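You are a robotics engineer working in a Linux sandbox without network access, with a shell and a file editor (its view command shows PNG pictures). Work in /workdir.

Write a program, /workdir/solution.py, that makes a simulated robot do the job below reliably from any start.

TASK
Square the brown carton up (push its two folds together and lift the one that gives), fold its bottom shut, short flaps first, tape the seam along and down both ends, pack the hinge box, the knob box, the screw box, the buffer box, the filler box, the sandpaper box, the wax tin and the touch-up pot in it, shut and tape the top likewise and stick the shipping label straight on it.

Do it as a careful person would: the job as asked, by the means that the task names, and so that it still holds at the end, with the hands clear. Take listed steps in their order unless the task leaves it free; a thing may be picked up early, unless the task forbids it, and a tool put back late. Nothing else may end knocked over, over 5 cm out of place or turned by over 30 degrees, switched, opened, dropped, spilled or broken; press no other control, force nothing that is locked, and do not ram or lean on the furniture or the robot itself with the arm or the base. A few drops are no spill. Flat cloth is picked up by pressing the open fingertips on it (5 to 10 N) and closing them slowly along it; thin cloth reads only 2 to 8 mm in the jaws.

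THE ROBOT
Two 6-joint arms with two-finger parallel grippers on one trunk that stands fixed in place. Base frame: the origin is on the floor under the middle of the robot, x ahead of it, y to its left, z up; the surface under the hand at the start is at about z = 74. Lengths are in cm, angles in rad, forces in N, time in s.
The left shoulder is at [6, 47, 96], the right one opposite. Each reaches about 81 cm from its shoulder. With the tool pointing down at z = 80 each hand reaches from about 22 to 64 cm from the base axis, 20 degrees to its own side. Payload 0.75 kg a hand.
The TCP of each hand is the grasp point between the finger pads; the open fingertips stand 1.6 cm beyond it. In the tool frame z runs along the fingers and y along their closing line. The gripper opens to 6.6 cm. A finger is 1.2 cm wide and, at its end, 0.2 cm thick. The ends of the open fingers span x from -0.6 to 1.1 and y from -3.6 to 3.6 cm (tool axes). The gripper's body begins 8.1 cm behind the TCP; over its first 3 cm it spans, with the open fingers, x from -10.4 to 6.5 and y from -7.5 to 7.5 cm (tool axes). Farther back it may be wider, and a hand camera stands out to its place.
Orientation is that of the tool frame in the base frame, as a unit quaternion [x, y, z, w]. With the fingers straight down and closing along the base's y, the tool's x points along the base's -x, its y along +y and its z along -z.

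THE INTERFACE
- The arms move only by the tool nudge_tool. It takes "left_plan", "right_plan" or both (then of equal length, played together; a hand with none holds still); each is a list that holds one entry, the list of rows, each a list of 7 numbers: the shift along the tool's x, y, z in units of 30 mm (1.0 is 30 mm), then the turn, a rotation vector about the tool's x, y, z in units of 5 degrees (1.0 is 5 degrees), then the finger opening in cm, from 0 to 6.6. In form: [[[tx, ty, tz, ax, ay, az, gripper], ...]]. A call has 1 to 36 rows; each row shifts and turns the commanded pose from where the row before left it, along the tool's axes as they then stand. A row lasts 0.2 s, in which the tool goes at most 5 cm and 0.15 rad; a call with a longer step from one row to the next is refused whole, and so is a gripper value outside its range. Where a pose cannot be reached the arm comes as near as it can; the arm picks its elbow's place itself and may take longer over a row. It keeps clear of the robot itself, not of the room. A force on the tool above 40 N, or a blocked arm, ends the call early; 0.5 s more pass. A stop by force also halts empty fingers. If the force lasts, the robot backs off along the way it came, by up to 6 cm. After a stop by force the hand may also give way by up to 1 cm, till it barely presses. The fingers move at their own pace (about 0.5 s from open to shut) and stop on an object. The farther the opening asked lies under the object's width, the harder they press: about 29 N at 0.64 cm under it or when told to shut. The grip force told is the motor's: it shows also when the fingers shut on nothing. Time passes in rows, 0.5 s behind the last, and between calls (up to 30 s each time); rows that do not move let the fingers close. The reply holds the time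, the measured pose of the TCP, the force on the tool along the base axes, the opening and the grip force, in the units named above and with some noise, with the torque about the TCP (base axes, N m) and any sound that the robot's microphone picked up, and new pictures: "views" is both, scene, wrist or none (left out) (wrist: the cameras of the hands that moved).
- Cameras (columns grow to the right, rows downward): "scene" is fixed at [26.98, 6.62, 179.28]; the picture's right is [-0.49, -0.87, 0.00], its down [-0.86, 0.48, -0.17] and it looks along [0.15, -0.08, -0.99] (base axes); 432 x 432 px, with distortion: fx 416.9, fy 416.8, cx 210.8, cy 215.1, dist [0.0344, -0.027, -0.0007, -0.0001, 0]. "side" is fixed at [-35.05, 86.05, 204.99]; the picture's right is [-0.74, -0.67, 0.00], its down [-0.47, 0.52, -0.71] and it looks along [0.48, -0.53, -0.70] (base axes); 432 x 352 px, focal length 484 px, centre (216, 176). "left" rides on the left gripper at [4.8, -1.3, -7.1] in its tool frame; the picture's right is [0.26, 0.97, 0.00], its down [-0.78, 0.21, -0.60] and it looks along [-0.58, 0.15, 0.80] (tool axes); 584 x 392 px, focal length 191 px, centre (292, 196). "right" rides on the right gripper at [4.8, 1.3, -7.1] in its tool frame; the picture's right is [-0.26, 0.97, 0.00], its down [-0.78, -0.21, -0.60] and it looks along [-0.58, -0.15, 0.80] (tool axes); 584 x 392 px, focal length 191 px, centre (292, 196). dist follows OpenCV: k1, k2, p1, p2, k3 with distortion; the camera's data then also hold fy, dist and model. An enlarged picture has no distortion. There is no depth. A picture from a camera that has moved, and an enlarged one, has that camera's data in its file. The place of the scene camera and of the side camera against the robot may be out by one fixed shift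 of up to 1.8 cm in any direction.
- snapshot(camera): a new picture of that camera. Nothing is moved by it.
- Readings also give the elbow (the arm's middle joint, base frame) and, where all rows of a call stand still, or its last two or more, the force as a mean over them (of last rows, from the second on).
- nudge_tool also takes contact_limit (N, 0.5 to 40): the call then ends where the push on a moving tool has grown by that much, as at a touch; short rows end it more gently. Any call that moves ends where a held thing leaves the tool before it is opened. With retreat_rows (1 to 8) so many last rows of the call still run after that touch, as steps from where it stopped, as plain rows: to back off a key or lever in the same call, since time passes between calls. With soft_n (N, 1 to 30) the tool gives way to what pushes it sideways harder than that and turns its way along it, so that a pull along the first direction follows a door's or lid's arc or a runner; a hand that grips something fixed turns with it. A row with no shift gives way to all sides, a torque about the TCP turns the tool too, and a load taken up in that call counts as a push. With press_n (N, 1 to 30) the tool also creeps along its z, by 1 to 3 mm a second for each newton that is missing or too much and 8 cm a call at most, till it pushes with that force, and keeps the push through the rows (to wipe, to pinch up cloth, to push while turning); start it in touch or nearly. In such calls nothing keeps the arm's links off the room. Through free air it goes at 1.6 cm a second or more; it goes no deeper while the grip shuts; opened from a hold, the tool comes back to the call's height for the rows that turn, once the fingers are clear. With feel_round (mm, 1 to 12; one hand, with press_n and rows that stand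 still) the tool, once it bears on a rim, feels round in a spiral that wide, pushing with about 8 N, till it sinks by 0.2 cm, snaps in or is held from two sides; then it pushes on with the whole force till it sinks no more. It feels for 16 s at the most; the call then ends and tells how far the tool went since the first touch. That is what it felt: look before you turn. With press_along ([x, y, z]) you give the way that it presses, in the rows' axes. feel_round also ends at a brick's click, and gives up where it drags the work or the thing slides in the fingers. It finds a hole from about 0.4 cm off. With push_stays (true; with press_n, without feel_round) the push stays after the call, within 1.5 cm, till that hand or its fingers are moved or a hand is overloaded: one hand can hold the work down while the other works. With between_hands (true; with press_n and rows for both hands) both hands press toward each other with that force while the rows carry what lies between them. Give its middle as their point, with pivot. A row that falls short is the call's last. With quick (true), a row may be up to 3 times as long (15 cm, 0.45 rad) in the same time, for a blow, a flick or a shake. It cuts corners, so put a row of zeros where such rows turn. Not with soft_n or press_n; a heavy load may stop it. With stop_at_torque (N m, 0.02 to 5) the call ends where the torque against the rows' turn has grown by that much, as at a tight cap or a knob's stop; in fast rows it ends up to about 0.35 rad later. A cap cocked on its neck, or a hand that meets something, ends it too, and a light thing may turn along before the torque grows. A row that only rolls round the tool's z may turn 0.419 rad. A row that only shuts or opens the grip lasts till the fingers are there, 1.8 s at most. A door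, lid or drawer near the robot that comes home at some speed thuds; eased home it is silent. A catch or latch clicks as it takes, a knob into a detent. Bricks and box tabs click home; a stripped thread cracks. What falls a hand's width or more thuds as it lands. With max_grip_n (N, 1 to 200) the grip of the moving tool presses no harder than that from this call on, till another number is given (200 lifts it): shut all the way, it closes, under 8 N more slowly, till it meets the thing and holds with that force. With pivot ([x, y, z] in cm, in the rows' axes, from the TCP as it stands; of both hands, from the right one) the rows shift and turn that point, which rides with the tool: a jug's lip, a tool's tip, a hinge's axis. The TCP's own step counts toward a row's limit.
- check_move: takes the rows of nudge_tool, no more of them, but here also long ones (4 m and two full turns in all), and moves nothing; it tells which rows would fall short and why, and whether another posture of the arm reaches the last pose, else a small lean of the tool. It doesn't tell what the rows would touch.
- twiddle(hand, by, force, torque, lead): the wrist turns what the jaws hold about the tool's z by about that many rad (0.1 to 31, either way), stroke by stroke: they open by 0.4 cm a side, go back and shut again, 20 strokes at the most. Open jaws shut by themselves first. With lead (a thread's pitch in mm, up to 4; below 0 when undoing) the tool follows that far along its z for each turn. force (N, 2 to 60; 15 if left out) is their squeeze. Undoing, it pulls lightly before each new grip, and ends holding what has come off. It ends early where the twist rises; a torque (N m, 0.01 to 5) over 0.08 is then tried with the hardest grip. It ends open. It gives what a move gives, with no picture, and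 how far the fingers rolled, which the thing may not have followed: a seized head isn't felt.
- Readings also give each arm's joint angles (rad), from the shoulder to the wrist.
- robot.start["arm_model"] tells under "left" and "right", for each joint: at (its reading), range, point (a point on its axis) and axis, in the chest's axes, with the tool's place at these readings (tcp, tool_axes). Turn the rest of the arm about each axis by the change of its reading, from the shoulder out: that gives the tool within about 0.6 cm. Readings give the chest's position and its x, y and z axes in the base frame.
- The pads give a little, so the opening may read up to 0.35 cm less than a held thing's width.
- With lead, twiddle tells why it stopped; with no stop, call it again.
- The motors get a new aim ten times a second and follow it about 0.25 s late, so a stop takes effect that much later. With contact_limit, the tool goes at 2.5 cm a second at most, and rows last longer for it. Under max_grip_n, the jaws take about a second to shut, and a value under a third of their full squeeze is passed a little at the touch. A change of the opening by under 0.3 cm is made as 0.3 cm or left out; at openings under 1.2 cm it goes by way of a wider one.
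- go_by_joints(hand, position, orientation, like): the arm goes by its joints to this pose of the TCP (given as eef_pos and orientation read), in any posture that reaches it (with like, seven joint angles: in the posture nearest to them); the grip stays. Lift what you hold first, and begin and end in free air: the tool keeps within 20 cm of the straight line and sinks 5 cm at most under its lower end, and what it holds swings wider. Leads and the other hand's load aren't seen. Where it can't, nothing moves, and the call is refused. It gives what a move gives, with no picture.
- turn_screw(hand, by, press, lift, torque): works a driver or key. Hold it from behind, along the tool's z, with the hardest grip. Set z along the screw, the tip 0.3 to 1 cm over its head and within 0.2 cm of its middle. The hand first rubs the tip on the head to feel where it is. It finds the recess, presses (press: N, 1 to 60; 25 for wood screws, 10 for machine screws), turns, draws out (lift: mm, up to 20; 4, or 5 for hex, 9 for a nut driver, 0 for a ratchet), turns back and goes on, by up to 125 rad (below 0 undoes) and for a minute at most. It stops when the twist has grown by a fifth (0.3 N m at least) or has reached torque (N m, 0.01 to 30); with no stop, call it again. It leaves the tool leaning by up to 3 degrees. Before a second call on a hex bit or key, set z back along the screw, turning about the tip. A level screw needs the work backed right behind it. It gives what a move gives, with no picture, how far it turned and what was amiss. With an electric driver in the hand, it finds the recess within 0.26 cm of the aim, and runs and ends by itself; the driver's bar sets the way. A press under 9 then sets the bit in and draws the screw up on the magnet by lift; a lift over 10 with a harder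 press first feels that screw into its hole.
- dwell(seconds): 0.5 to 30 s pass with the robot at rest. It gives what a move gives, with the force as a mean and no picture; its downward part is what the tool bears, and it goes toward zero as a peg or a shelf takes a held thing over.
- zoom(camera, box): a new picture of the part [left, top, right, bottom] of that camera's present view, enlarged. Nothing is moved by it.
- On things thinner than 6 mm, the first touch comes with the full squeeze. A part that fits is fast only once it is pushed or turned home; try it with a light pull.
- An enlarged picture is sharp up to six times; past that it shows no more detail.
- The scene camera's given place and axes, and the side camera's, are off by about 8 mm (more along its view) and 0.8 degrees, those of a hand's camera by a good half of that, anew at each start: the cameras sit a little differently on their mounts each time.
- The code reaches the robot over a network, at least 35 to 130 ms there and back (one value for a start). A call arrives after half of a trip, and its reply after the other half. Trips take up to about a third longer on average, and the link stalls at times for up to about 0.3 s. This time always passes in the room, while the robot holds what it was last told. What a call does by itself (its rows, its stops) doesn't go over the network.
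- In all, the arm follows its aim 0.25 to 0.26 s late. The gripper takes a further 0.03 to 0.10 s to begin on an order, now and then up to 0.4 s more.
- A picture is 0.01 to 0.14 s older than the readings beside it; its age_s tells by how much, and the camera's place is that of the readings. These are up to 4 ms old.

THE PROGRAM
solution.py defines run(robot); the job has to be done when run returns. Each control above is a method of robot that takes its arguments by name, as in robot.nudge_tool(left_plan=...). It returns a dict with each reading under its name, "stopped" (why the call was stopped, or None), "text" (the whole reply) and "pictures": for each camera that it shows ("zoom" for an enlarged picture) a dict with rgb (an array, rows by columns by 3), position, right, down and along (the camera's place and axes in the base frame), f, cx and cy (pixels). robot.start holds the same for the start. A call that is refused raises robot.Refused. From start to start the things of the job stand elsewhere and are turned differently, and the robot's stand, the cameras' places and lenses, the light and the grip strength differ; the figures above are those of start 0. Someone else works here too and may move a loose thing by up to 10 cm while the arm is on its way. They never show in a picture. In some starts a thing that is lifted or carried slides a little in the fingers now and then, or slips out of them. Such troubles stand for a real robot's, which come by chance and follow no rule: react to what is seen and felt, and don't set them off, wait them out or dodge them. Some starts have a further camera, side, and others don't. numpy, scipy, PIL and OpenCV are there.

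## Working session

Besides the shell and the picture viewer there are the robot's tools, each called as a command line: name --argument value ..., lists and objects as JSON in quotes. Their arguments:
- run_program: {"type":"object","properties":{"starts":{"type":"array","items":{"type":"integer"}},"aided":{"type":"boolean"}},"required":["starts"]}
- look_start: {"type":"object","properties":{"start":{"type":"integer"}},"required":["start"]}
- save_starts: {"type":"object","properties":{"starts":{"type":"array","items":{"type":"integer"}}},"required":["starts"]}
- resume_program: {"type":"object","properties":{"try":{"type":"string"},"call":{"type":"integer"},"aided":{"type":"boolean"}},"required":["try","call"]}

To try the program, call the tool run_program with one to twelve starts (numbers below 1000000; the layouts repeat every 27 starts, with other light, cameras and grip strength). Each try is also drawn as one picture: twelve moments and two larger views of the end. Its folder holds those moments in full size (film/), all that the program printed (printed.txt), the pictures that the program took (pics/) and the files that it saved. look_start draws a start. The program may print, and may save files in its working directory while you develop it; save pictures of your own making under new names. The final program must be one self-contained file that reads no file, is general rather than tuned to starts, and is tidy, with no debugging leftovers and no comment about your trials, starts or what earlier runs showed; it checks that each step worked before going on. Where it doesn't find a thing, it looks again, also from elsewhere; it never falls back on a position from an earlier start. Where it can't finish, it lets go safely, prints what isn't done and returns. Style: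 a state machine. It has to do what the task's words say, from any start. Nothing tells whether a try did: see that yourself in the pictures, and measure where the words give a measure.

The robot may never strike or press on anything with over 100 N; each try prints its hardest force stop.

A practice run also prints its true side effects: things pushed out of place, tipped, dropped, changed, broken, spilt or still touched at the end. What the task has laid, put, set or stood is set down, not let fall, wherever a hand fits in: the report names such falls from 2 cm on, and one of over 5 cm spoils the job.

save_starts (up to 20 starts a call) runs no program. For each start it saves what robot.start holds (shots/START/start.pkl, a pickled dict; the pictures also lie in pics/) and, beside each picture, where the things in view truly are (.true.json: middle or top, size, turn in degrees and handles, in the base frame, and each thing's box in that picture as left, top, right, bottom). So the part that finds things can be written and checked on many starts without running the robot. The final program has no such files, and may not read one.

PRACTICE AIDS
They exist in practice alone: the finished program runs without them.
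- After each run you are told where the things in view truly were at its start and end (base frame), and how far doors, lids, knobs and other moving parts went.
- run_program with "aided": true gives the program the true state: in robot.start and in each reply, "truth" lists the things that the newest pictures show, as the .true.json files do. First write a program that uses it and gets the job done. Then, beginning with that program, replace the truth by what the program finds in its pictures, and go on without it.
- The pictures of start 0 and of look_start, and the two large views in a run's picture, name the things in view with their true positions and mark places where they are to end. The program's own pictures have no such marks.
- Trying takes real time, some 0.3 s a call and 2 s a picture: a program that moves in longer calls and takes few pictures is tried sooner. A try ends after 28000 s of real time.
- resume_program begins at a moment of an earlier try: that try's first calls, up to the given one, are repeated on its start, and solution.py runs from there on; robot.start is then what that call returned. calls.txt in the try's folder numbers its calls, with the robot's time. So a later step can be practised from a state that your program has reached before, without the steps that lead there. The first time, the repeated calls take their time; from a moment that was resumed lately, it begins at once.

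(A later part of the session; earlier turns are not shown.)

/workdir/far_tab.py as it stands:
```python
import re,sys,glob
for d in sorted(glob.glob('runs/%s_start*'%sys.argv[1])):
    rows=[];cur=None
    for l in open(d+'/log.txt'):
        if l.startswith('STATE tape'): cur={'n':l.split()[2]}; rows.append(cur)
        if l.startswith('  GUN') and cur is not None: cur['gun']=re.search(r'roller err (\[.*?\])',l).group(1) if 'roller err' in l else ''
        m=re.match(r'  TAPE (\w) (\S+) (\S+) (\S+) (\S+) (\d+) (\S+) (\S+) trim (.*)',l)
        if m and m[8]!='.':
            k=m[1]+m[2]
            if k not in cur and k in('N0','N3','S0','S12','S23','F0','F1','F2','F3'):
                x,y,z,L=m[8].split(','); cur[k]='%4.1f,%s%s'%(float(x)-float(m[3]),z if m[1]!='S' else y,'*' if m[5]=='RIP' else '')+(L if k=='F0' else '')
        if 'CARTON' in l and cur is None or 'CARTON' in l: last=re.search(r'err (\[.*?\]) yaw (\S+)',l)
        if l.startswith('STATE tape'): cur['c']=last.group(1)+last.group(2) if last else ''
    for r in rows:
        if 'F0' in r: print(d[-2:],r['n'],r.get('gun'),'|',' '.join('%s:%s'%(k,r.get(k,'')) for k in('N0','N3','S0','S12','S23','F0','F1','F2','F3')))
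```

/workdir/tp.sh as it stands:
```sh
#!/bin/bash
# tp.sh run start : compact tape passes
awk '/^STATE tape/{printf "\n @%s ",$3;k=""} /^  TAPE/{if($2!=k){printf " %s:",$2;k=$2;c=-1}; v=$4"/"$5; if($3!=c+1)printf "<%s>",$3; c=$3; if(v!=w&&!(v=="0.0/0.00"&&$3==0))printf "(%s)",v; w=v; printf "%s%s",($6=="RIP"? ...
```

```bash
cd /workdir && cat src/e_job.py | sed -n 470,900p
```

```text
    def bears_down(self, hand):
        return (self.arms[hand].pose.p - self.arms[hand].goal.p)[2] > 0.55

    def likely_cartons(self):
        """How the carton may lie or stand, given what is done."""
        last = self.carton
        if "taping the bottom" in self.undone and last.stance == LYING:
            return [last.sheared(shear) for shear in (last.shear, 10, 45, 80)]
        if "turning the carton over" in self.undone and "taping the bottom" not in self.undone:
            return [last, Carton(BOTTOM_UP, *last.values[:3], 0, 90, 90, 90, 90), Carton(UPRIGHT, *last.values[:3])]
        standing = [last, *(last.folded(short, short, long, long) for short, long in ((0, 0), (88, 0), (88, 50), (88, 88)))]
        if "shutting the bottom" in self.undone:
            return standing + [Carton(LYING, *last.values[:2], yaw) for yaw in (0, 45)]
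        return standing

    def assess(self):
        """Looks how the carton lies or stands and picks the step that comes next."""
        self.measure_carton(*self.likely_cartons())
        carton, angle = self.carton, 90 - self.carton.shear
        if carton.stance == LYING:
            if angle > 76:
                self.tick("squaring the carton")
                return "stand"
            if angle > 13:
                return "square"
            self.blank.pose, self.carton = carton.foot @ Pose((0, 2 * WIDE * cosd(angle), 0)), None
            self.on_bench.append(self.blank)
            return "clear"
        if carton.stance == BOTTOM_UP and "taping the bottom" not in self.undone:
            return "turn_over"
        if carton.stance == UPRIGHT:
            self.tick("turning the carton over")
            if "packing" in self.undone:
                return "pack"
            if "taping the top" not in self.undone:
                return "take_label" if self.label_style is None else "press_label"
        return self.next_fold()

    def next_fold(self):
        flaps, (cm, degrees) = self.carton.flaps, self.carton.foot.gap(self.work @ Pose(R=rz(-2.5)))
        if max(flaps[2:]) < 25 and (min(flaps[:2]) < 45 or cm > 2.5 or degrees > 5):
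            return "fold_short"
        if min(flaps[2:]) < 33:
            return "fold_long"
        self.tick("shutting the {}")
        return "fetch_gun"

    def stand(self):
        """Stands the carton bottom up."""
        self.make_room()
        self.park(RIGHT)
        plan = plan_standing(self.carton, self.work, self.obstacles(self.carton))[1]
        near, grasp = plan.approach()
        self.travel(LEFT, near, 4)
        self.motion.settle(LEFT)
        self.go(left=grasp, speed=1.5)
        self.jaws(left=0)
        self.carton = plan.goal
        carry = plan.carry()
        self.push(left=carry[0], speed=1.5)
        self.push(left=carry[1:], speed=2, spin=5)
        self.push(left=[plan.goal.top @ plan.held, plan.goal.top @ plan.pinch + -0.2 * EZ])
        self.jaws(left=3)
        self.push(left=self.arms[LEFT].goal.ahead(-6), speed=2)
        self.measure_carton(Carton(BOTTOM_UP, *plan.goal.values[:3], plan.carton.shear))
        return self.next_fold()

    def fold_short(self):
        """Folds both short flaps far in and, holding by them, moves the carton to where it is taped."""
        carton = self.carton
        for hand in SIDE:
            self.travel(hand, short_pusher(carton, hand, -3, 15), 6.4)
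        self.go(**{hand: short_pusher(carton, hand, -2.5, 6) for hand in SIDE})
        self.push(**{hand: [short_pusher(carton, hand, *step, squared=ramp(k, 0, 6) * (hand == RIGHT))
                            for k, step in enumerate(SHORT_ARC)] for hand in SIDE})
        for arm in self.arms.values():
            arm.grip = 4.5
        self.push(**{hand: short_pusher(carton, hand, 2.6, -4.3, 4.5, hand == RIGHT) for hand in SIDE})
        self.jaws(left=0, right=0)
        stance, first = carton.stance, carton.top
        self.carton = goal = Carton(stance, *self.work.p[:2], heading(self.work.R[:, 0]), 0, 85, 85, 0, 0)
        lift = 0.8 * EZ * (stance == BOTTOM_UP)
        tops = [first.toward(goal.top, part) + lift * (part < 1) for part in np.linspace(0.1, 1, 10)]
        self.push(**{hand: [top @ first.inv() @ arm.goal for top in tops] for hand, arm in self.arms.items()}, spin=3)
        self.robot.dwell(seconds=15 if stance == UPRIGHT else 4)
        self.jaws(left=5, right=5)
        self.push(**{hand: [arm.goal + 4 * EZ, arm.goal + goal.top.R @ vec(0, -3 * SIDE[hand], 15)]
                     for hand, arm in self.arms.items()}, speed=2)
        self.measure_carton(goal, goal.folded(20, 85, 0, 0), goal.folded(85, 20, 0, 0))
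        return self.next_fold()

    def fold_long(self):
        """Creases both long flaps over the short ones."""
        top = self.carton.top
        first = dict(zip((RIGHT, LEFT), np.clip(self.carton.flaps[2:], -15, 40)))
        for hand in SIDE:
            self.travel(hand, long_pusher(top, hand, first[hand], 3, shift=(0, -9 * SIDE[hand], 5)), 6.4)
        self.go(**{hand: long_pusher(top, hand, first[hand], 1.5) for hand in SIDE})
        self.push(**{hand: [long_pusher(top, hand, angle) for angle in np.linspace(first[hand], 95, 8)] for hand in SIDE}, speed=1.2)
        self.robot.dwell(seconds=10)
        self.push(**{hand: [*(long_pusher(top, hand, angle) for angle in (75, 60, 45)),
                            long_pusher(top, hand, 40, 1, shift=(0, -7 * SIDE[hand], 5))] for hand in SIDE}, speed=2)
        self.measure_carton(self.carton.folded(88, 88, 50, 50), loose=(0, 0, 12, 12))
        return self.next_fold()

    def fetch_gun(self):
        """Takes the tape gun by its handle, lightly at first, so that it swings till it hangs against the hand."""
        arm, planned = self.arms[RIGHT], self.gun.pose
        grip = plan_gun_grip(planned, self.gun_home, self.obstacles(self.gun))
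        self.travel(RIGHT, planned @ grip + 13 * EZ, 5)
        self.locate(self.gun, self.see(RIGHT))
        if max(self.gun.pose.gap(planned)[0] - 2, self.gun.pose.gap(planned)[1] - 8) > 0:
            return "fetch_gun"
        grasp = self.gun.pose @ grip
        self.travel(RIGHT, grasp + 6 * EZ, 5)
        self.motion.settle(RIGHT)
        self.go(right=grasp, speed=1.2)
        self.motion.jaws(rows=7, right=0, max_grip_n=14)
        if not self.holds(RIGHT, 1.6, 3):
            raise Trouble("the fingers missed the tape gun")
        self.on_bench.remove(self.gun)
        self.taken = self.gun, RIGHT, self.gun_home @ grip
        arm.load = GUN_HANGING.inv() @ GUN
        self.push(right=[grasp + self.gun.pose.R @ vec(-4, 0, up) for up in (12, 18)], speed=1.2)
        self.motion.jaws(rows=4, right=0, max_grip_n=200)
        return "tape"

    def measure_gun(self):
        """Shows the gun to the left camera; returns the tool's pose in the gun's frame, or None if it hangs awry."""
        top, arm = self.carton.top, self.arms[RIGHT]
        self.travel(RIGHT, gun_at(top, vec(0, -9, 9), 5) @ GUN_HANGING)
        self.motion.settle(RIGHT)
        target = arm.pose @ GUN_HANGING.inv() @ ((ROLL + ROLLER) / 2)
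        views = []
        for x in (-8, 1):
            views += self.look_at(LEFT, target, [target + top.R @ vec(x, y, z) for y in (25, 28) for z in (2, 8)])
        hanging, match = fit_hanging_gun(views, self.gun, arm.pose, GUN_HANGING)
        return hanging if match > 0.55 and hanging.gap(GUN_HANGING)[1] < 8 else None

    def tape(self):
        """Rolls the tape up one end wall, along the seam and down the other, and tears it off on the blade."""
        top, left, hanging = self.carton.top, self.arms[LEFT], self.measure_gun()
        if hanging is None:
            return "return_gun"
        gun = Taping(self, hanging)
        self.travel(LEFT, seam_holder(top, 10), OPEN)
        self.push(left=seam_holder(top, -1.8))
        self.travel(RIGHT, gun.tool(vec(0, -16.5, 0), -20))
        near = gun.lay(NEAR_END)
        gun.lead(((0, -14.8, -0.5), -18), ((0, -14.5, 3.3), -10))

        def make_way():
            self.go(left=[left.goal + 5 * EZ, left.goal + top.R @ vec(3.5, 2, 7), long_pusher(top, LEFT, 90, 3, 3)])
            self.push(left=long_pusher(top, LEFT, 90, -2.8, 3))

        gun.lay(SEAM, make_way)
        gun.lead(((0.8, 11.5, 2.8), 22), ((1, 14.8, 2.5), 50))
        far = gun.lay(FAR_END)
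        self.passes[self.carton.stance] += 1
        if near and far and not gun.broken and gun.lengths >= FAR_END.lengths - self.passes[self.carton.stance]:
            self.tick("taping the {}")
        self.carton = self.carton.folded(90, 90, 90, 90)
        gun.tear_off()
        gun.lead(((0, 16, -3.5), 25), ((0, 16, 4), 20))
        self.push(left=[left.goal + 5 * EZ, left.goal + vec(-3, 16, 14)], right=[gun.tool(vec(0, 8, 6), 10)], speed=3)
        return "return_gun"

    def return_gun(self):
        """Lays the gun back; it turns level again as it comes down."""
        self.park(LEFT)
        grasp = self.taken[2]
        self.travel(RIGHT, grasp + 17 * EZ)
        self.push(right=[grasp + 11.5 * EZ, grasp])
        self.arms[RIGHT].load = self.taken = None
        self.jaws(right=5)
        self.gun.pose = self.gun_home
        self.on_bench.append(self.gun)
        self.push(right=grasp + 13 * EZ, speed=2.5)
        self.locate(self.gun, self.see(RIGHT))
        return "check_seam"

    def check_seam(self):
        self.measure_carton(self.carton.folded(90, 90, 88, 88), self.carton.folded(90, 90, 50, 50), loose=(0, 0, 12, 12))
        if min(self.carton.flaps[2:]) < 62:
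            self.untick("taping the {}")
        if self.step("taping the {}") in self.undone:
            return self.next_fold()
        self.carton = self.carton.folded(90, 90, 90, 90)
        return "turn_over" if self.carton.stance == BOTTOM_UP else "take_label"

    def turn_over(self):
        """Squeezes the carton between both hands, turns it upright and sets it down for packing."""
        self.make_room()
        left, right = self.arms.values()
        bottom, goal, middle, out = self.carton.top @ Pose(R=ry(180)), self.packing, Pose((0, 0, 6.5)), -0.9

        def carry(*steps, **options):
            nonlocal out
            way = [squeezers(pose, out, *style) for pose, *style in steps]
            self.push(**{hand: [poses[hand] for poses in way] for hand in SIDE}, **options)
            strain = np.linalg.norm(left.tip - right.tip) - np.linalg.norm(left.goal.ahead(TIP).p - right.goal.ahead(TIP).p)
            out += np.clip((self.squeeze() - 18) / 60 + (strain - 2.1) / 4, -0.4, 0.4)

        for hand, pose in squeezers(bottom, 4, 1).items():
            self.travel(hand, pose + 8 * EZ, 5)
        self.go(**squeezers(bottom, 1.8, 1))
        self.motion.settle(LEFT, RIGHT)
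        for _ in range(2):
            carry((bottom, 1), speed=0.8)
        lifted = bottom @ middle + 1.8 * EZ
        swung = Pose((*goal.p[:2], lifted.p[2]), goal.R @ ry(180))
        high = Pose((*goal.p[:2], TABLE + 20), swung.R)
        carry((lifted @ middle.inv(), 1))
        for parts in np.linspace(0.1, 1, 10).reshape(2, -1):
            carry(*[(lifted.toward(swung, part) @ middle.inv(), 1 - part) for part in parts], speed=1.5, spin=5)
        carry((high @ middle.inv(),), speed=1.5)
        self.carton = Carton(UPRIGHT, *goal.p[:2], heading(goal.R[:, 0]))
        for angles in np.arange(10, 181, 10).reshape(2, -1):
            carry(*[(high @ Pose(R=ry(angle)) @ middle.inv(),) for angle in angles], speed=3)
        carry((goal + 6.5 * EZ,), speed=1.5)
        for parts in np.linspace(1 / 6, 1, 6).reshape(2, -1):
            carry(*[(goal + (6.5 - 4.5 * part) * EZ, 0, part) for part in parts], speed=1.5, spin=4)
        sag = (left.pose.p - left.goal.p + right.pose.p - right.goal.p) / 2
        carry((goal + (0.3 * EZ - sag), 0, 1), speed=0.8)
        self.push(**squeezers(goal, 1.8, 0, 1), speed=0.8)
        self.go(**squeezers(goal + 12 * EZ, 7, 0, 1))
        self.measure_carton(self.carton)
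        self.tick("turning the carton over")
        return "pack"

    def squeeze(self):
        left, right = self.arms.values()
        return (left.force - right.force) @ unit(left.tip - right.tip) / 2

    def free_places(self, item):
        """The slots left for the item, each with its place in the carton; the last flat item goes on the hinge box."""
        for slot in SLOTS[item.name]:
            if slot == ON_TOP and len(self.packed) == len(self.items) - 1 and slot not in self.filled:
                x, y, _ = np.clip(self.packed["hinge box"].p, (2, -1.5, 0), (4.2, 1.5, 0))
                yield slot, (x - 0.5, y, FLOOR + self.items["hinge box"].height)
            elif slot != ON_TOP and slot not in self.filled:
                yield slot, (slot[0], slot[1] * (11.1 - item.length / 2), FLOOR)

    def pack(self):
        """Packs the next item that can be taken well: the flat ones go under the short flaps, the tall ones between."""
        waiting = [self.items[name] for name in SLOTS if name not in self.packed]
        if not waiting:
            self.tick("packing")
            self.measure_carton(self.carton)
            return "fold_short"
        plans = []
        for item in waiting:
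            obstacles, places = self.obstacles(item), list(self.free_places(item))
            picks = places and pick_options(item, obstacles)
            for slot, place in places:
                merit, pick, style = plan_packing(item, picks, self.carton.foot, place, obstacles)
                plans.append((merit - 2 * self.balked[item.name, slot], pick, style, item, slot, place))
            if any(plan[0] > 2.5 for plan in plans):
                break
        merit, pick, style, item, slot, place = max(plans, key=lambda plan: plan[0])
        fresh = {plan[3] for plan in plans} - self.moved
        if merit < 0.5 and fresh or pick is None:
            self.moved.add(self.set_aside(fresh or waiting))
        elif self.pick(item, *pick):
            self.balked[item.name, slot] += 1
            self.stow(item, pick, place, style)
            self.filled.add(slot)
            self.check_stowed(item, pick.hand)
        return "pack"

    def stow(self, item, pick, place, style):
        hand, foot = pick.hand, self.carton.foot
        over, inside, release = way_into(foot, hand, place, in_slot(foot, item, place, *style) @ item_grip(item, pick.pitch))
        self.travel(hand, over)
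        self.push(**{hand: inside}, speed=2)
        if self.arms[hand].pose.gap(self.arms[hand].goal)[0] > 1.6:
            self.push(**{hand: over}, speed=2)
            raise Trouble(f"the {item.name} does not go in")
        self.motion.settle(hand)
        self.lower(hand, release + 0.3 * EZ)
        self.let_go(item, hand, 1.2)
        item.pose = foot @ Pose(place, rz(90))
        self.packed[item.name] = foot.inv() @ item.pose
        self.push(**{hand: [inside, over]}, speed=2)

    def check_stowed(self, item, hand):
        """Looks where the item has come to stand; if that is far from its place, the carton may have shifted."""
        pose, match = refit(self.see(hand), item)
        if match < FOUND or pose.gap(item.pose)[0] > 1.8:
            self.measure_carton(self.carton)
        if match > FOUND:
            self.packed[item.name] = self.carton.foot.inv() @ pose

    def take_label(self):
        """Pinches the label's free end and lifts it off the feeder."""
        self.park(LEFT)
        target = self.label.pose @ self.label.mark
        self.locate(self.label, self.look_at(RIGHT, target, eyes_above(RIGHT, target, 20)))
        feeder = self.label.blocks()[:1]
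        swing, pitch, facing = plan_label(self.label.pose, self.carton.top, self.obstacles(self.label, self.carton) + feeder,
                                          self.carton.blocks())[1]
        sheet = self.label.pose + FEEDER_HIGH * EZ
        pinch, back = label_tool(sheet, swing, pitch), sheet.R @ rz(swing) @ -EX
        self.travel(RIGHT, pinch + 3.5 * back + 6 * EZ, 2.5, 1)
        self.go(right=pinch + 3.5 * back, speed=2)
        self.motion.settle(RIGHT)
        self.go(right=pinch, speed=1)
        self.jaws(right=0)
        self.push(right=pinch + 1.5 * EZ, speed=0.6)
        self.push(right=[pinch + back + 5 * EZ, pinch + 4 * back + 12 * EZ], speed=1.2)
        self.on_bench.remove(self.label)
        self.fixed += feeder
        self.label_style = swing, facing
        return "lay_label"

    def lay_label(self):
        """Lowers the label's drooping far end onto the top, lays the rest after it and draws the fingers off."""
        swing, facing = self.label_style

        def tool(*step):
            return label_tool(label_place(self.carton.top, facing), swing, *step)

        self.arms[RIGHT].load = label_tool(Pose(), swing, 0).inv() @ patch(-LABEL_LONG, LABEL_LONG, -LABEL_WIDE, LABEL_WIDE)
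        self.travel(RIGHT, tool(*LABEL_OVER), posture=1)
        self.arms[RIGHT].load = None
        self.motion.settle(RIGHT)
        self.see(RIGHT)
        self.push(right=[tool(*step) for step in LABEL_WAY[:2]], speed=1.2)
        self.push(right=[tool(*step) for step in LABEL_WAY[2:]], speed=0.6, spin=3)
        self.arms[RIGHT].grip = 1.4
        self.motion.move(right=[tool(25, 1.1)] * 3, free=False)
        self.push(right=tool(*LABEL_OFF[0]), speed=0.5)
        self.push(right=[tool(*step) for step in LABEL_OFF[1:]], speed=1.5)
        return "press_label"

    def press_label(self):
        """Presses the label down from end to end and looks that it lies straight."""
        top = self.carton.top
        sheet = self.find_laid_label()
        self.park(LEFT)
        dabs = [sheet @ tip_at((x, 0, 0), axes(-EZ, sheet.R.T @ top.R @ -EX)) for x in (4, 0, -4)]
        self.travel(RIGHT, dabs[0] + 5 * EZ, 2.6)
        for dab in dabs:
            self.go(right=dab + 1.5 * EZ, speed=2)
            self.push(right=[dab + -1.1 * EZ] * 3, speed=0.8)
            self.push(right=dab + 1.5 * EZ)
        self.go(right=dabs[-1] + 8 * EZ)
        if abs(wrap(heading((top.inv() @ self.find_laid_label()).R[:, 1]), 90)) > 10:
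            raise Trouble("the label lies askew")
        self.tick("labelling")
        return "finish"

    def find_laid_label(self):
        laid, target = Label(), self.carton.top @ vec(3, 0, 0)
        laid.pose = label_place(self.carton.top, 1) + -FEEDER_HIGH * EZ
        pose, match = refit(self.look_at(LEFT, target, eyes_above(LEFT, target, 26)), laid)
        if match < FOUND:
            self.on_bench.append(self.label)
            self.label_style = None
            raise Trouble("the label is not on the carton")
        return pose + FEEDER_HIGH * EZ

    def finish(self):
        self.park(RIGHT, LEFT)
        return "done"

    def holder(self):
        """The hand that holds something, if any; notes a thing that has slipped out as lost."""
        if self.taken:
            thing, hand, _ = self.taken
            if self.holds(hand, 1.2, OPEN):
                return hand
            thing.pose = on_table(*self.arms[hand].tip[:2], thing.yaw)
            self.arms[hand].load = self.taken = None
            self.on_bench.append(thing)
            self.lost.append(thing)
        return None

    def unhand(self):
        """Lays back what a hand still holds and takes both hands clear."""
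        holder = self.holder()
        free = [hand for hand in SIDE if hand != holder]
        self.jaws(**{hand: np.clip(round(self.arms[hand].opening + 1.2, 1), 3, OPEN) for hand in free}, max_grip_n=200)
        for hand in SIDE:
            self.draw_back(hand)
        self.park(*free)
        if self.holder():
            thing, holder, grasp = self.taken
            if thing is self.gun:
                self.return_gun()
            else:
                self.put_down(thing, holder, grasp, thing.pose)
        self.park(*SIDE)

    def recover(self):
        """After trouble: frees the hands and finds out anew where things are."""
        if self.clutter is None:
            return "survey"
        self.unhand()
        while self.lost:
            self.locate(self.lost[0])
            self.lost.pop(0)
        if self.carton is not None:
            return "assess"
        self.locate(self.blank)
        return "clear"

    def give_up(self):
        """Lets go safely."""
        if self.clutter is not None:
            self.unhand()
        return "done"


MOST_VISITS = {"survey": 2, "clear": 12, "pack": 40, "assess": 16, "recover": 14, "fold_short": 8, "give_up": 3}


def run(robot):
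    job, state, visits = Job(robot), "survey", Counter()
    while state != "done":
        visits[state] += 1
        if visits[state] > MOST_VISITS.get(state, 6):
            state = "done" if state == "give_up" else "give_up"
            continue
        try:
            state = getattr(job, state)()
        except (Trouble, robot.Refused) as trouble:
            print(f"{state}: {trouble}")
            state = state if state == "give_up" else "recover"
    print("Not done: " + ", ".join(job.undone) if job.undone else "The carton is packed, sealed and labelled.")
```

```bash
cd /workdir && python far_tab.py 091 | cut -c1-200; for s in 60 69; do echo == $s; ./tp.sh 091 $s | cut -c1-200 | head -40; done
```

```text
60 279 [0.41 -0.35 -0.05] | N0:-0.2,-3.7 N3:-0.2,-1.7 S0: 1.1,-12.2* S12:-0.2,1.4 S23:-1.0,11.5 F0:-3.0,-4.5*L53 F1:-3.8,-5.6 F2:-3.8,-6.7 F3:-3.7,-7.7
62 148 [-0.5 -0.63 -0.24] | N0: 0.1,-3.3* N3: 0.3,-0.2 S0: 0.2,-12.7* S12: 0.4,-0.4 S23: 0.5,10.7 F0: 0.9,-1.1*L60 F1: 0.7,-2.2* F2: 0.8,-3.5 F3: 1.0,-4.3*
65 158 [0.1 0.31 -0.02] | N0: 0.1,-3.9* N3:-0.1,-0.8* S0: 0.1,-11.8* S12: 0.1,0.1 S23: 0.8,10.8* F0: 1.5,-0.8*L61 F1: 1.1,-1.5 F2: 1.1,-2.6* F3: 1.2,-3.7
66 175 [-0.3 0.53 0.57] | N0: 0.9,-4.2 N3: 0.7,-1.3* S0: 0.6,-13.5* S12:-0.8,1.1 S23:-2.0,13.0 F0:-0.7,-1.9*L58 F1:-0.7,-2.7 F2:-0.5,-3.7 F3:-0.6,-4.7*
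69 140 [0.3 -0.47 0.12] | N0:-0.1,-3.7* N3:-0.2,-0.5* S0:-0.3,-12.1* S12:-0.4,0.1 S23:-0.1,11.0* F0:-0.8,-2.5*L57 F1:-1.0,-3.5 F2:-1.2,-4.4 F3:-1.1,-5.6
69 243 [0.27 -0.5 0.26] | N0: 0.3,-4.1* N3: 0.0,-1.2* S0:-0.0,-11.1* S12:-0.4,0.5* S23:-1.0,11.5 F0:-1.4,-2.8*L56 F1:-1.7,-4.0 F2:-1.8,-4.8* F3:-1.8,-5.8
70 164 [0.23 -0.6 -0.16] | N0:-0.6,-3.9* N3:-0.8,-0.9* S0:-0.6,-11.2* S12:-0.2,1.0 S23: 0.2,11.8 F0: 0.8,-1.9*L60 F1: 0.8,-3.0 F2: 0.7,-4.1* F3: 0.1,-4.7
71 166 [0.02 0.01 0.16] | N0: 0.1,-3.7* N3:-0.2,-0.7 S0: 0.3,-13.4* S12:-0.5,-0.5 S23:-0.6,10.6* F0:-0.3,0.4L64 F1:-0.8,-2.0* F2:-0.8,-3.2 F3:-1.0,-3.4
75 154 [0.08 -0.07 0.09] | N0:-0.4,-3.8* N3:-0.3,-0.8* S0:-0.1,-11.7* S12:-0.1,0.4* S23:-0.5,11.1* F0:-0.0,-1.7*L60 F1:-0.1,-3.1* F2:-0.5,-4.0* F3:-0.4,-5.0
78 128 [0.45 -0.68 0. ] | N0: 0.1,-3.7* N3: 0.1,-0.5 S0: 0.2,-12.1* S12:-0.3,0.2 S23:-0.2,11.1 F0:-0.5,-1.8*L59 F1:-0.7,-2.9* F2:-0.9,-4.1* F3:-0.7,-5.1
80 138 [0.16 -0.02 0.47] | N0:-0.9,-4.5* N3:-0.9,-1.3* S0:-0.5,-12.1* S12:-1.2,-0.1 S23:-2.3,10.8 F0:-1.6,-1.8*L59 F1:-1.9,-2.7* F2:-1.9,-3.9* F3:-2.0,-4.6*
83 195 [-0.86 -0.62 -0.23] | N0:-0.6,-3.7* N3:-0.7,-0.5 S0:-0.7,-12.1 S12:-0.4,0.5* S23:-0.1,12.8 F0: 0.4,-0.5*L64 F1: 0.5,-1.7 F2: 0.3,-2.8* F3: 0.4,-3.7
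== 60
 TROUBLE 
 @171  N:-<0>(0.0/0.40)-<0>(1.1/0.30)-<0>(-1.1/0.30)-<0>(2.0/0.30)-(0.0/0.00)---<2>(0.0/0.40)-<2>(1.1/0.30)-<2>(-1.1/0.30)-<2>(2.0/0.30)- S:*-**--*-*-*-*-*-*-*-*-*-<23.4>(0.0/0.40)-<23.4>(1.1/0.30)-<2
 @279  N:-<0>(0.0/0.40)-<0>(1.1/0.30)-<0>(-1.1/0.30)-<0>(2.0/0.30)-(0.0/0.00)---<2>(0.0/0.40)-<2>(1.1/0.30)-<2>(-1.1/0.30)-<2>(2.0/0.30)- S:**-*-*-*-*-*-*-*---<17>(0.0/0.40)*--*-*-<23.4>-<23.4>(1.1/0.
== 69

 @140  N:*--* S:*--*-*-*-*-*-*---<15>(0.0/0.40)*-*-*-*-* F:*---<2>(0.0/0.40)-<2>(1.1/0.30)-<2>(-1.1/0.30)-<2>(2.0/0.30)- =15
 @243  N:**-* S:*-*-*-*-*-*-*-*-*-*-*-*- F:*-*- =17
```

```bash
cd /workdir && for s in 62 65 66 70 71 75 78 80 83; do ./tp.sh 091 $s | cut -c1-250 | grep -v '^ *$'; done; grep -n -E "TAPE|TROUBLE|CARTON|STATE" runs/091_start60/log.txt | sed -n 1,200p | cut -c1-150 | awk 'NR<=28 || (NR>=44 && NR<=75)'
```

```text
 @148  N:*---<2>(0.0/0.40)-<2>(1.1/0.30)-<2>(-1.1/0.30)-<2>(2.0/0.30)- S:*--*-*-*-*-*-*-*--**--*-<23.4>(0.0/0.40)* F:**-* =16
 TROUBLE 
 @158  N:**-* S:*-*--*-*-*-*-*-*-*-*-*-* F:*-*- =17
 @175  N:-<0>(0.0/0.40)**-* S:*-*---<4>(0.0/0.40)-<4>(1.1/0.30)*-**--**-*-*-*-*-*-- F:(1.1/0.00)*--* =17
 TROUBLE 
 @164  N:**** S:*-*-*-*-*-**--*-*-*-*-*- F:*-*- =18
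 @166  N:*---<2>(0.0/0.40)** S:*-*--*-*-*-*-*-*-*-*-*-* F:-*--<3.4>(0.0/0.40)* =17
 @154  N:**-* S:*-*-*-*-*-*-*-*-*-*-*-** F:***- =19
 @128  N:**-- S:*--*-*-*-*-*-*-**--*-**- F:***- =17
 @138  N:**-* S:*-*--*-*-*-*-*-*-*-*---<21>(0.0/0.40)-<21>(1.1/0.30)*-- F:(1.1/0.00)**** =18
 TROUBLE  TROUBLE 
 @195  N:***- S:--<0>(0.0/0.40)*-*-*-*-*-*-*-*-*-*-*-*- F:*-*- =17
1:STATE survey 0 t 0
21:STATE clear 8 t 20
48:TROUBLE clear 26 stopped in row 4 (left hand): the held thing left the tool; the commanded pose is now the measured one [1802, 1820]
49:STATE recover 27 t 61
58:STATE clear 35 t 77
81:STATE clear 54 t 113
83:STATE open_up 54 t 113
111:STATE assess 76 t 149
116:  CARTON assess lying 4 m0.93 [42.9 -25.3 -2.4] err [0.2 0.3 -0.2] yaw 1 tilt 0 wall [26.4]/29 flaps [-0.0, 0.0, 0.0, 0.0] / [0. 0. 0. 0.] 0.2s
117:STATE square 84 t 159
137:STATE assess 101 t 200
142:  CARTON assess lying 4 m0.93 [43.9 -8.4 -3.9] err [0.3 0.1 -0.2] yaw 1 tilt 0 wall [91.4]/92 flaps [-0.0, 0.0, 0.2, 0.0] / [0. 0. 0. 0.] 0.3s
143:STATE stand 109 t 210
160:  CARTON stand bottom up 4 m0.92 [38.3 -9. 45.4] err [-0.1 0. -0. ] yaw 1 tilt 90 wall [85.6]/85 flaps [-0.0, 0.0, 0.2, -0.2] / [1. 1. 2. -2.] 0.1
161:STATE fold_short 128 t 248
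175:  CARTON fold_short bottom up 4 m0.91 [38.2 -9. 51.5] err [0.1 0.2 -0. ] yaw 0 tilt 90 wall [87.6]/87 flaps [112.4, 112.1, -1.3, -1.4] / [106. 110
176:STATE fold_long 146 t 288
186:  CARTON fold_long bottom up 4 m0.88 [38.8 -8.2 52.2] err [0.2 0.2 -0. ] yaw 1 tilt 90 wall [87.8]/88 flaps [104.6, 104.5, 50.7, 53.0] / [88. 88. 
187:STATE fetch_gun 160 t 320
199:STATE tape 171 t 343
211:  TAPE N 0 0.0 0.00 - 0 . -0.1,-13.9,-3.5,L-15 trim [0.45 -0.08 1.16]
213:  TAPE N 0 0.0 0.40 - 0 . 0.1,-14.0,-3.8,L-12 trim [0.56 -0.08 1.22]
215:  TAPE N 0 1.1 0.30 - 0 . 1.2,-13.9,-3.9,L-13 trim [0.67 -0.08 1.26]
217:  TAPE N 0 -1.1 0.30 - 0 . -0.8,-14.1,-4.0,L-12 trim [0.66 -0.08 1.29]
219:  TAPE N 0 2.0 0.30 - 0 . 2.4,-14.2,-4.1,L-12 trim [0.62 -0.08 1.29]
221:  TAPE N 1 0.0 0.00 - 0 . 0.2,-14.1,-3.0,L-14 trim [0.62 -0.08 1.33]
223:  TAPE N 2 0.0 0.00 - 0 . -0.0,-13.9,-1.9,L-14 trim [0.63 -0.08 1.37]
225:  TAPE N 3 0.0 0.00 - 0 . -0.3,-14.1,-1.0,L-14 trim [0.68 -0.08 1.36]
259:  TAPE S 11 0.0 0.00 - 6 . . trim [0.19 -0.13 1.25]
263:  TAPE S 12 0.0 0.00 RIP 7 . -0.5,0.9,1.4,L-10 trim [0.19 -0.17 1.25]
265:  TAPE S 13 0.0 0.00 - 7 . . trim [0.14 -0.12 1.25]
267:  TAPE S 14 0.0 0.00 RIP 8 . . trim [0.17 -0.07 1.25]
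269:  TAPE S 15 0.0 0.00 - 8 . . trim [0.24 -0.04 1.25]
271:  TAPE S 16 0.0 0.00 RIP 9 . . trim [0.28 -0.08 1.25]
273:  TAPE S 17 0.0 0.00 - 9 . . trim [0.2 -0.04 1.25]
275:  TAPE S 18 0.0 0.00 RIP 10 . . trim [0.14 -0.03 1.25]
277:  TAPE S 19 0.0 0.00 - 10 . . trim [0.13 -0.06 1.25]
279:  TAPE S 20 0.0 0.00 RIP 11 . . trim [0.12 -0.09 1.25]
281:  TAPE S 21 0.0 0.00 - 11 . . trim [0.08 -0.13 1.25]
283:  TAPE S 22 0.0 0.00 RIP 12 . . trim [-0.01 -0.12 1.25]
285:  TAPE S 23 0.0 0.00 - 12 . -0.5,11.9,1.4,L14 trim [0.05 -0.2 1.25]
287:  TAPE S 23.4 0.0 0.40 - 12 . -0.7,12.8,0.9,L13 trim [0.02 -0.47 1.25]
289:  TAPE S 23.4 1.1 0.30 - 12 . 0.6,12.9,0.5,L11 trim [-0. -0.57 1.25]
291:  TAPE S 23.4 -1.1 0.30 - 12 . -1.2,12.9,0.5,L11 trim [0.01 -0.63 1.25]
293:  TAPE S 23.4 2.0 0.30 - 12 . 1.8,13.0,0.6,L11 trim [0.01 -0.68 1.25]
294:TROUBLE tape 247 the tape does not stick [2146, 1732]
295:STATE recover 248 t 444
311:STATE assess 262 t 488
316:  CARTON assess bottom up 4 m0.90 [39. -8.2 52.2] err [0.2 0.2 -0. ] yaw 1 tilt 90 wall [87.7]/88 flaps [104.6, 104.4, 90.2, 90.6] / [96. 92. 98. 
317:STATE fetch_gun 270 t 498
328:STATE tape 279 t 517
339:  TAPE N 0 0.0 0.00 - 0 . -0.2,-13.9,-3.7,L-15 trim [0.54 -0. 1.21]
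341:  TAPE N 0 0.0 0.40 - 0 . 0.2,-13.9,-4.0,L-12 trim [0.65 -0. 1.24]
343:  TAPE N 0 1.1 0.30 - 0 . 1.3,-13.9,-4.1,L-13 trim [0.74 -0. 1.33]
345:  TAPE N 0 -1.1 0.30 - 0 . -0.8,-14.0,-4.4,L-12 trim [0.81 -0. 1.34]
347:  TAPE N 0 2.0 0.30 - 0 . 2.2,-14.2,-4.6,L-12 trim [0.83 -0. 1.35]
349:  TAPE N 1 0.0 0.00 - 0 . 0.2,-13.9,-3.5,L-14 trim [0.81 -0. 1.38]
351:  TAPE N 2 0.0 0.00 - 0 . 0.0,-13.8,-2.4,L-14 trim [0.78 -0. 1.34]
353:  TAPE N 3 0.0 0.00 - 0 . -0.2,-13.9,-1.7,L-14 trim [0.74 -0. 1.26]
355:  TAPE N 2 0.0 0.40 - 0 . -0.1,-13.8,-3.1,L-12 trim [0.77 -0. 1.29]
```

View /workdir/runs/091_start60/film.png

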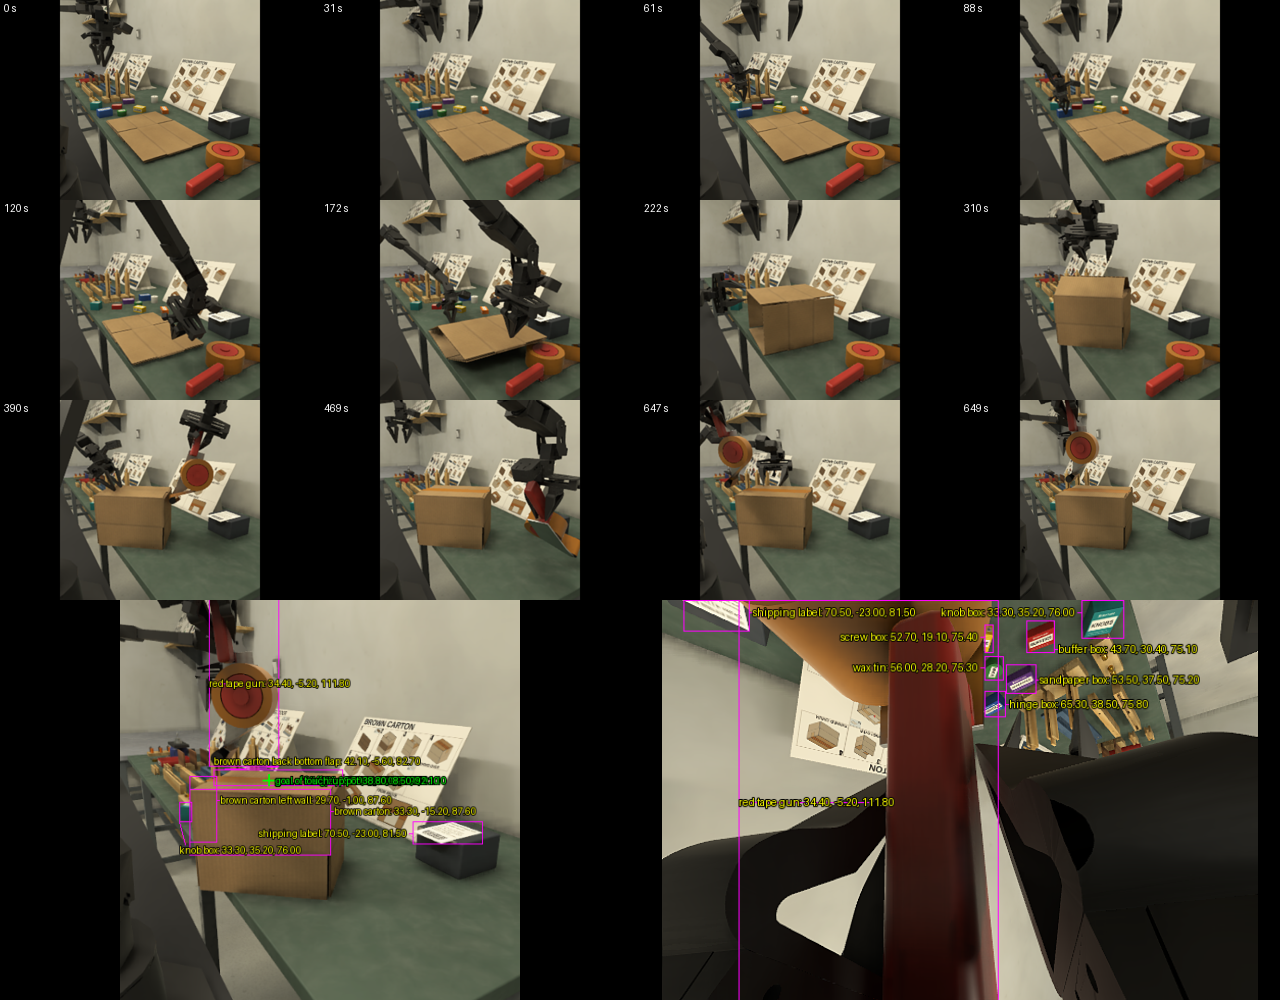

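```bash
cd /workdir && grep -n -A12 -E "^class Stretch|^NEAR_END|^def gun_at|^def plan_skew|^ROLLER|^GUN\b|^GUN =|^GUN_HANGING" src/[bd]_*.py | cut -c1-230 | head -120; grep -n -B2 -A22 "def .*press" src/dev.py | cut -c1-200
```

```text
src/b_shapes.py:143:ROLLER = vec(14.1, -5.15, 0)
src/b_shapes.py-144-ROLL, ROLL_RADIUS = vec(3.85, 0.7, 0), 5.3
src/b_shapes.py-145-GUN_HIGH = 2.9
src/b_shapes.py:146:GUN = np.vstack([drum(ROLL, ROLL_RADIUS, -2.9, 2.5), drum(ROLL, ROLL_RADIUS, -1, 1), drum(ROLLER, 1.2, -2.6, 2.6),
src/b_shapes.py-147-                 [vec(x, -1.7 + y, z) for x in np.arange(-15, -1.5, 1.2) for y in (-1.1, 1.1) for z in (-1.7, 1.7)]])
--
src/d_plan.py:345:GUN_HANGING = Pose((-5.1, -1.7, -1.35), axes((0.735, 0, -0.68), EX))
src/d_plan.py-346-# The stretches aim off the seam by as much as the arm and the gun give way under the push.
src/d_plan.py-347-Stretch = namedtuple("Stretch", "first last normal depth leans lengths")
src/d_plan.py:348:NEAR_END = Stretch(vec(-0.1, -13.6, -3.1), vec(-0.5, -13.6, -0.1), -EY, 1.9, (-20, -20), 2)
src/d_plan.py-349-SEAM = Stretch(vec(-0.55, -12, 1.4), vec(0.8, 10.8, 1.4), EZ, 0.8, (-12, -12, -5, 16), 14)
src/d_plan.py-350-FAR_END = Stretch(vec(1.1, 13.6, 0.3), vec(1.4, 13.6, -2.7), EY, 2.0, (66, 66), 17)
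src/d_plan.py-351-
src/d_plan.py-352-
src/d_plan.py:353:def gun_at(top, point, lean, skew=0):
src/d_plan.py-354-    """The gun with its roller at this point of the carton's top frame, its handle leaning toward +y.
src/d_plan.py-355-    At the far end it is skewed toward the arm."""
src/d_plan.py-356-    R = ry(-skew * ramp(lean, 16, 45)) @ rx(-lean) @ np.c_[-EZ, -EY, -EX]
src/d_plan.py-357-    return top @ Pose(point - R @ ROLLER, R)
src/d_plan.py-358-
src/d_plan.py-359-
src/d_plan.py:360:def plan_skew(top, hanging):
src/d_plan.py-361-    def merit(skew):
src/d_plan.py-362-        q = postures(RIGHT, gun_at(top, FAR_END.first + EY, FAR_END.leans[0], skew) @ hanging)[0][0]
src/d_plan.py-363-        return min((q[2] - 36) / 3, slack(q)) - skew / 10
src/d_plan.py-364-
src/d_plan.py-365-    return max(range(0, 15, 2), key=merit)
src/d_plan.py-366-
src/d_plan.py-367-
src/d_plan.py-368-def plan_gun_grip(gun, home, obstacles):
src/d_plan.py-369-    """The tool's pose in the gun's frame for taking it where it lies and laying it back at `home`."""
src/d_plan.py-370-    def grip(twist, pitch):
src/d_plan.py-371-        return Pose(GUN_GRIP.p, ry(-pitch) @ rz(twist) @ GUN_GRIP.R)
src/d_plan.py-372-
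151-    say('  GUN m%.2f'%m,len(views),h.p-hanging.p,'%.1f'%h.gap(hanging)[1],e); j.keep('gun',views,gun,tool,h); return h,m
152-_press=Taping.press
153:def press(s,stretch,cm):
154-    r=_press(s,stretch,cm); j=s.worker; o=''; snap='SNAP' if s.heard['snap'] else ''
155-    if DRY:
156-        r=(cm%2==0) and (stretch is not SEAM or cm>0) or stretch is SEAM and cm==23; r=r if stretch is not FAR_END else cm%2==1; s.lengths+=r; s.silent*=not r; return r
157-    if j.robot.truth and TRUE_ROLLER and (stretch is not SEAM or cm in(0,12,23) or s.silent>1):
158-        j.robot.snapshot(camera='right'); t=j.true('tape gun',0); c=j.true('brown carton',400)
159-        if t and c:
160-            G=j.arms[RIGHT].pose@s.hanging.inv(); d=unit(np.array(t['centre'])-t['handles'][0]); z=unit(G.R[:,2]-d*(d@G.R[:,2])); T=Pose(t['centre'],axes(z,turn(z,-10.36)@d))
161-            yaw=j.carton.values[2]; yaw+=wrap(c['yaw']+90-yaw,180); C=Pose(c['centre'],rz(yaw))@Pose((-WIDE if j.carton.stance==UPRIGHT else WIDE,0,HIGH)); o=C.inv()@(T@ROLLER)
162-            a=C.R.T@T.R[:,0]; o='%.1f,%.1f,%.1f,L%.0f'%(*o,np.degrees(np.arctan2(-a[1],-a[2])))
163-    say('  TAPE','NSF'[[stretch is x for x in(NEAR_END,SEAM,FAR_END)].index(True)],'%g'%cm,'%.1f'%s.aside,'%.2f'%s.deeper,'RIP' if r else '-',s.lengths,snap or '.',o or '.','trim',s.trim); return 
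164-Taping.press=press
165-TRUE_ROLLER=False
166-class DryJob(DevJob):
167-    def survey(s):
168-        import json,glob
169-        T={t['name']:t for f in glob.glob('/workdir/shots/%s/pics/*.true.json'%DRY) for t in json.load(open(f))['things']}
170-        T.update(pickle.load(open('/workdir/extra.pkl','rb')).get(int(DRY),{}))
171-        c=T['brown carton']; s.blank.pose=K=on_table(*c['centre'][:2],wrap(c['yaw']+90,180))
172-        g=T.get('red tape gun'); s.gun.pose=on_table(*g['centre'][:2],g['yaw']) if g else on_table(max(K.p[0],40)+5,K.p[1]-41+min(0,5-heading(K.R[:,0]))*.2,10)
173-        l=T['shipping label']; s.label.pose=on_table(*l['centre'][:2],l['yaw']+90)
174-        for n,i in s.items.items(): i.pose=on_table(*T[n]['centre'][:2],T[n]['yaw'])
175-        r=([t['centre'] for n,t in T.items() if n=='end rail']+[(0,min((32.5,37.5,42.5),key=lambda y:abs(y-46-K.p[1])))])[0]; dx=5*(int(DRY) in(6,15)); y=r[1]
```

```bash
cd /workdir && sed -n 199,232p runs/091_start60/log.txt | cut -c1-260; sed -n '/STATE tape/,+24p' runs/091_start78/log.txt | cut -c1-260
```

```text
STATE tape 171 t 343
173 355 measure_gun:2121 r [48.9 -13.1 119.3] e[0.1 -0.1 -0.5] F[-7 -6 -12] g2.2
174 356 settle:386 r [49.1 -13. 119.5] e[0.2 0. -0.4] F[2 1 -5] g2.2
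175 357 settle:386 r [49.1 -12.9 120. ] e[0.2 0. 0.1] F[7 5 1] g2.2
176 361 measure_gun:2126 l [28. -10.6 111.7] e[-0.1 0.1 -0.2] F[1 11 -3] g6.5
178 363 measure_gun:2126 l [33.6 -7.5 112.5] e[-0.2 -0. -0.2] F[1 -10 1] g6.5
  GUN m0.86 2 [-0.07 -0.82 -0.38] 1.1 roller err [0.44 -0.54 -0.46] nominal err [0.43 0.3 -0.44]
180 367 tape:2136 l [33.2 -3.9 102.5] e[-0.1 0.1 -0.1] F[-2 7 -2] g6.5
181 370 tape:2137 l [33.8 -4.4 93.1] e[0.5 -0.4 2.3] F[-3 1 19] g6.5
182 374 tape:2138 r [60.3 -21.5 108.3] e[-0.1 -0.1 -0.7] F[-14 -3 -10] g2.2
183 375 lay:1722 r [59. -20.5 104.6] e[0. 0. -1.3] F[13 3 -1] g2.2
184 376 lay:1727 r [57.3 -19.2 105.3] e[0.5 -0.8 -1.3] F[15 0 -1] g2.3
  TAPE N 0 0.0 0.00 - 0 . -0.1,-13.9,-3.5,L-15 trim [0.45 -0.08 1.16]
186 378 seek:1711 r [56.8 -18.7 105.5] e[0.6 -0.8 -1.2] F[15 2 0] g2.3
  TAPE N 0 0.0 0.40 - 0 . 0.1,-14.0,-3.8,L-12 trim [0.56 -0.08 1.22]
188 380 seek:1711 r [57.7 -17.8 105.6] e[0.5 -0.8 -1.2] F[15 2 -1] g2.3
  TAPE N 0 1.1 0.30 - 0 . 1.2,-13.9,-3.9,L-13 trim [0.67 -0.08 1.26]
190 381 seek:1711 r [56.4 -19.3 105.5] e[0.5 -0.7 -1.3] F[15 1 -1] g2.3
  TAPE N 0 -1.1 0.30 - 0 . -0.8,-14.1,-4.0,L-12 trim [0.66 -0.08 1.29]
192 383 seek:1711 r [58.4 -16.9 105.6] e[0.6 -0.7 -1.2] F[16 2 0] g2.3
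  TAPE N 0 2.0 0.30 - 0 . 2.4,-14.2,-4.1,L-12 trim [0.62 -0.08 1.29]
194 385 lay:1727 r [57.4 -19. 106.5] e[0.5 -0.7 -1.3] F[15 1 -1] g2.3
  TAPE N 1 0.0 0.00 - 0 . 0.2,-14.1,-3.0,L-14 trim [0.62 -0.08 1.33]
196 387 lay:1727 r [57.3 -19. 107.5] e[0.5 -0.7 -1.3] F[16 2 -1] g2.3
  TAPE N 2 0.0 0.00 - 0 . -0.0,-13.9,-1.9,L-14 trim [0.63 -0.08 1.37]
198 388 lay:1727 r [57.2 -19.1 108.5] e[0.4 -0.7 -1.4] F[15 1 1] g2.3
  TAPE N 3 0.0 0.00 - 0 . -0.3,-14.1,-1.0,L-14 trim [0.68 -0.08 1.36]
200 390 seek:1711 r [57. -18.7 107.5] e[0.7 -0.8 -1.4] F[15 1 0] g2.3
  TAPE N 2 0.0 0.40 - 0 . 0.2,-13.9,-2.1,L-13 trim [0.65 -0.08 1.41]
202 392 seek:1711 r [57.7 -18. 107.6] e[0.6 -0.9 -1.4] F[16 2 1] g2.3
  TAPE N 2 1.1 0.30 - 0 . 0.8,-14.0,-2.2,L-13 trim [0.72 -0.08 1.43]
204 394 seek:1711 r [56.1 -19.6 107.8] e[0.4 -0.8 -1.2] F[14 2 0] g2.3
  TAPE N 2 -1.1 0.30 - 0 . -1.3,-14.0,-2.1,L-13 trim [0.75 -0.08 1.38]
206 396 seek:1711 r [58.2 -17.3 107.6] e[0.5 -1. -1.3] F[17 2 1] g2.3
STATE tape 128 t 264
129 269 measure_gun:2121 r [46.7 -13.5 119.4] e[0.2 -0.3 -0.4] F[-7 -5 -12] g2.1
130 270 settle:386 r [46.7 -13.1 119.8] e[0.2 0.1 -0. ] F[7 3 0] g2.2
131 271 settle:386 r [46.4 -13.2 119.8] e[-0.1 -0.1 -0.1] F[2 2 -5] g2.2
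132 276 measure_gun:2126 l [25.9 -11.9 109.7] e[-0. -0. -0.6] F[1 11 -2] g6.5
134 278 measure_gun:2126 l [31.2 -8.6 113.5] e[-0.1 -0.1 -0.3] F[2 -10 1] g6.5
  GUN m0.85 2 [-0.77 -0.07 -0.19] 1.1 roller err [0.45 -0.68 0. ] nominal err [0.25 -0.53 0.79]
136 281 tape:2136 l [30.3 -4.9 102.2] e[-0.1 0.1 -0.4] F[0 -2 2] g6.5
137 284 tape:2137 l [30.7 -5.5 93.4] e[0.3 -0.5 2.5] F[-5 2 22] g6.5
138 288 tape:2138 r [59.2 -22.1 108.8] e[0.1 -0.4 -0.7] F[-13 -2 -10] g2.2
139 290 lay:1722 r [57.9 -21.2 105.3] e[0.2 -0.4 -1.1] F[13 2 -2] g2.2
140 291 lay:1727 r [56. -20.1 105.9] e[0.8 -1.4 -0.9] F[15 0 -2] g2.2 heard: rip
  TAPE N 0 0.0 0.00 RIP 1 . 0.1,-13.9,-3.7,L-17 trim [0.57 0.17 0.91]
142 293 lay:1727 r [56.1 -19.9 106.9] e[0.8 -1.2 -1. ] F[15 0 -1] g2.2 heard: rip
  TAPE N 1 0.0 0.00 RIP 2 . -0.0,-13.9,-2.7,L-17 trim [0.67 0.17 1. ]
144 294 lay:1727 r [56. -20. 108.] e[0.8 -1.3 -0.9] F[15 0 -1] g2.2
  TAPE N 2 0.0 0.00 - 2 . 0.1,-13.8,-1.6,L-17 trim [0.72 0.17 1.06]
146 296 lay:1727 r [56. -20. 109.1] e[0.8 -1.2 -0.9] F[16 1 -1] g2.2
  TAPE N 3 0.0 0.00 - 2 . 0.1,-13.8,-0.5,L-18 trim [0.72 0.17 1.08]
148 298 tape:2140 r [55.7 -18.8 114. ] e[0.4 -0.6 -0.8] F[3 0 -7] g2.2
149 299 lay:1722 r [53.7 -18.1 113. ] e[0.4 -0.5 -0.9] F[12 4 1] g2.2
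150 301 lay:1727 r [53.3 -17.9 111.9] e[0.1 -0.4 0.1] F[10 2 5] g2.2 heard: rip
  TAPE S 0 0.0 0.00 RIP 3 . 0.2,-12.1,1.4,L-12 trim [0.36 0.33 0.92]
152 302 lay:1727 r [52.5 -17.7 111.9] e[0.2 -0.5 0.1] F[8 2 1] g2.2
  TAPE S 1 0.0 0.00 - 3 . . trim [0.28 0.32 0.92]
```

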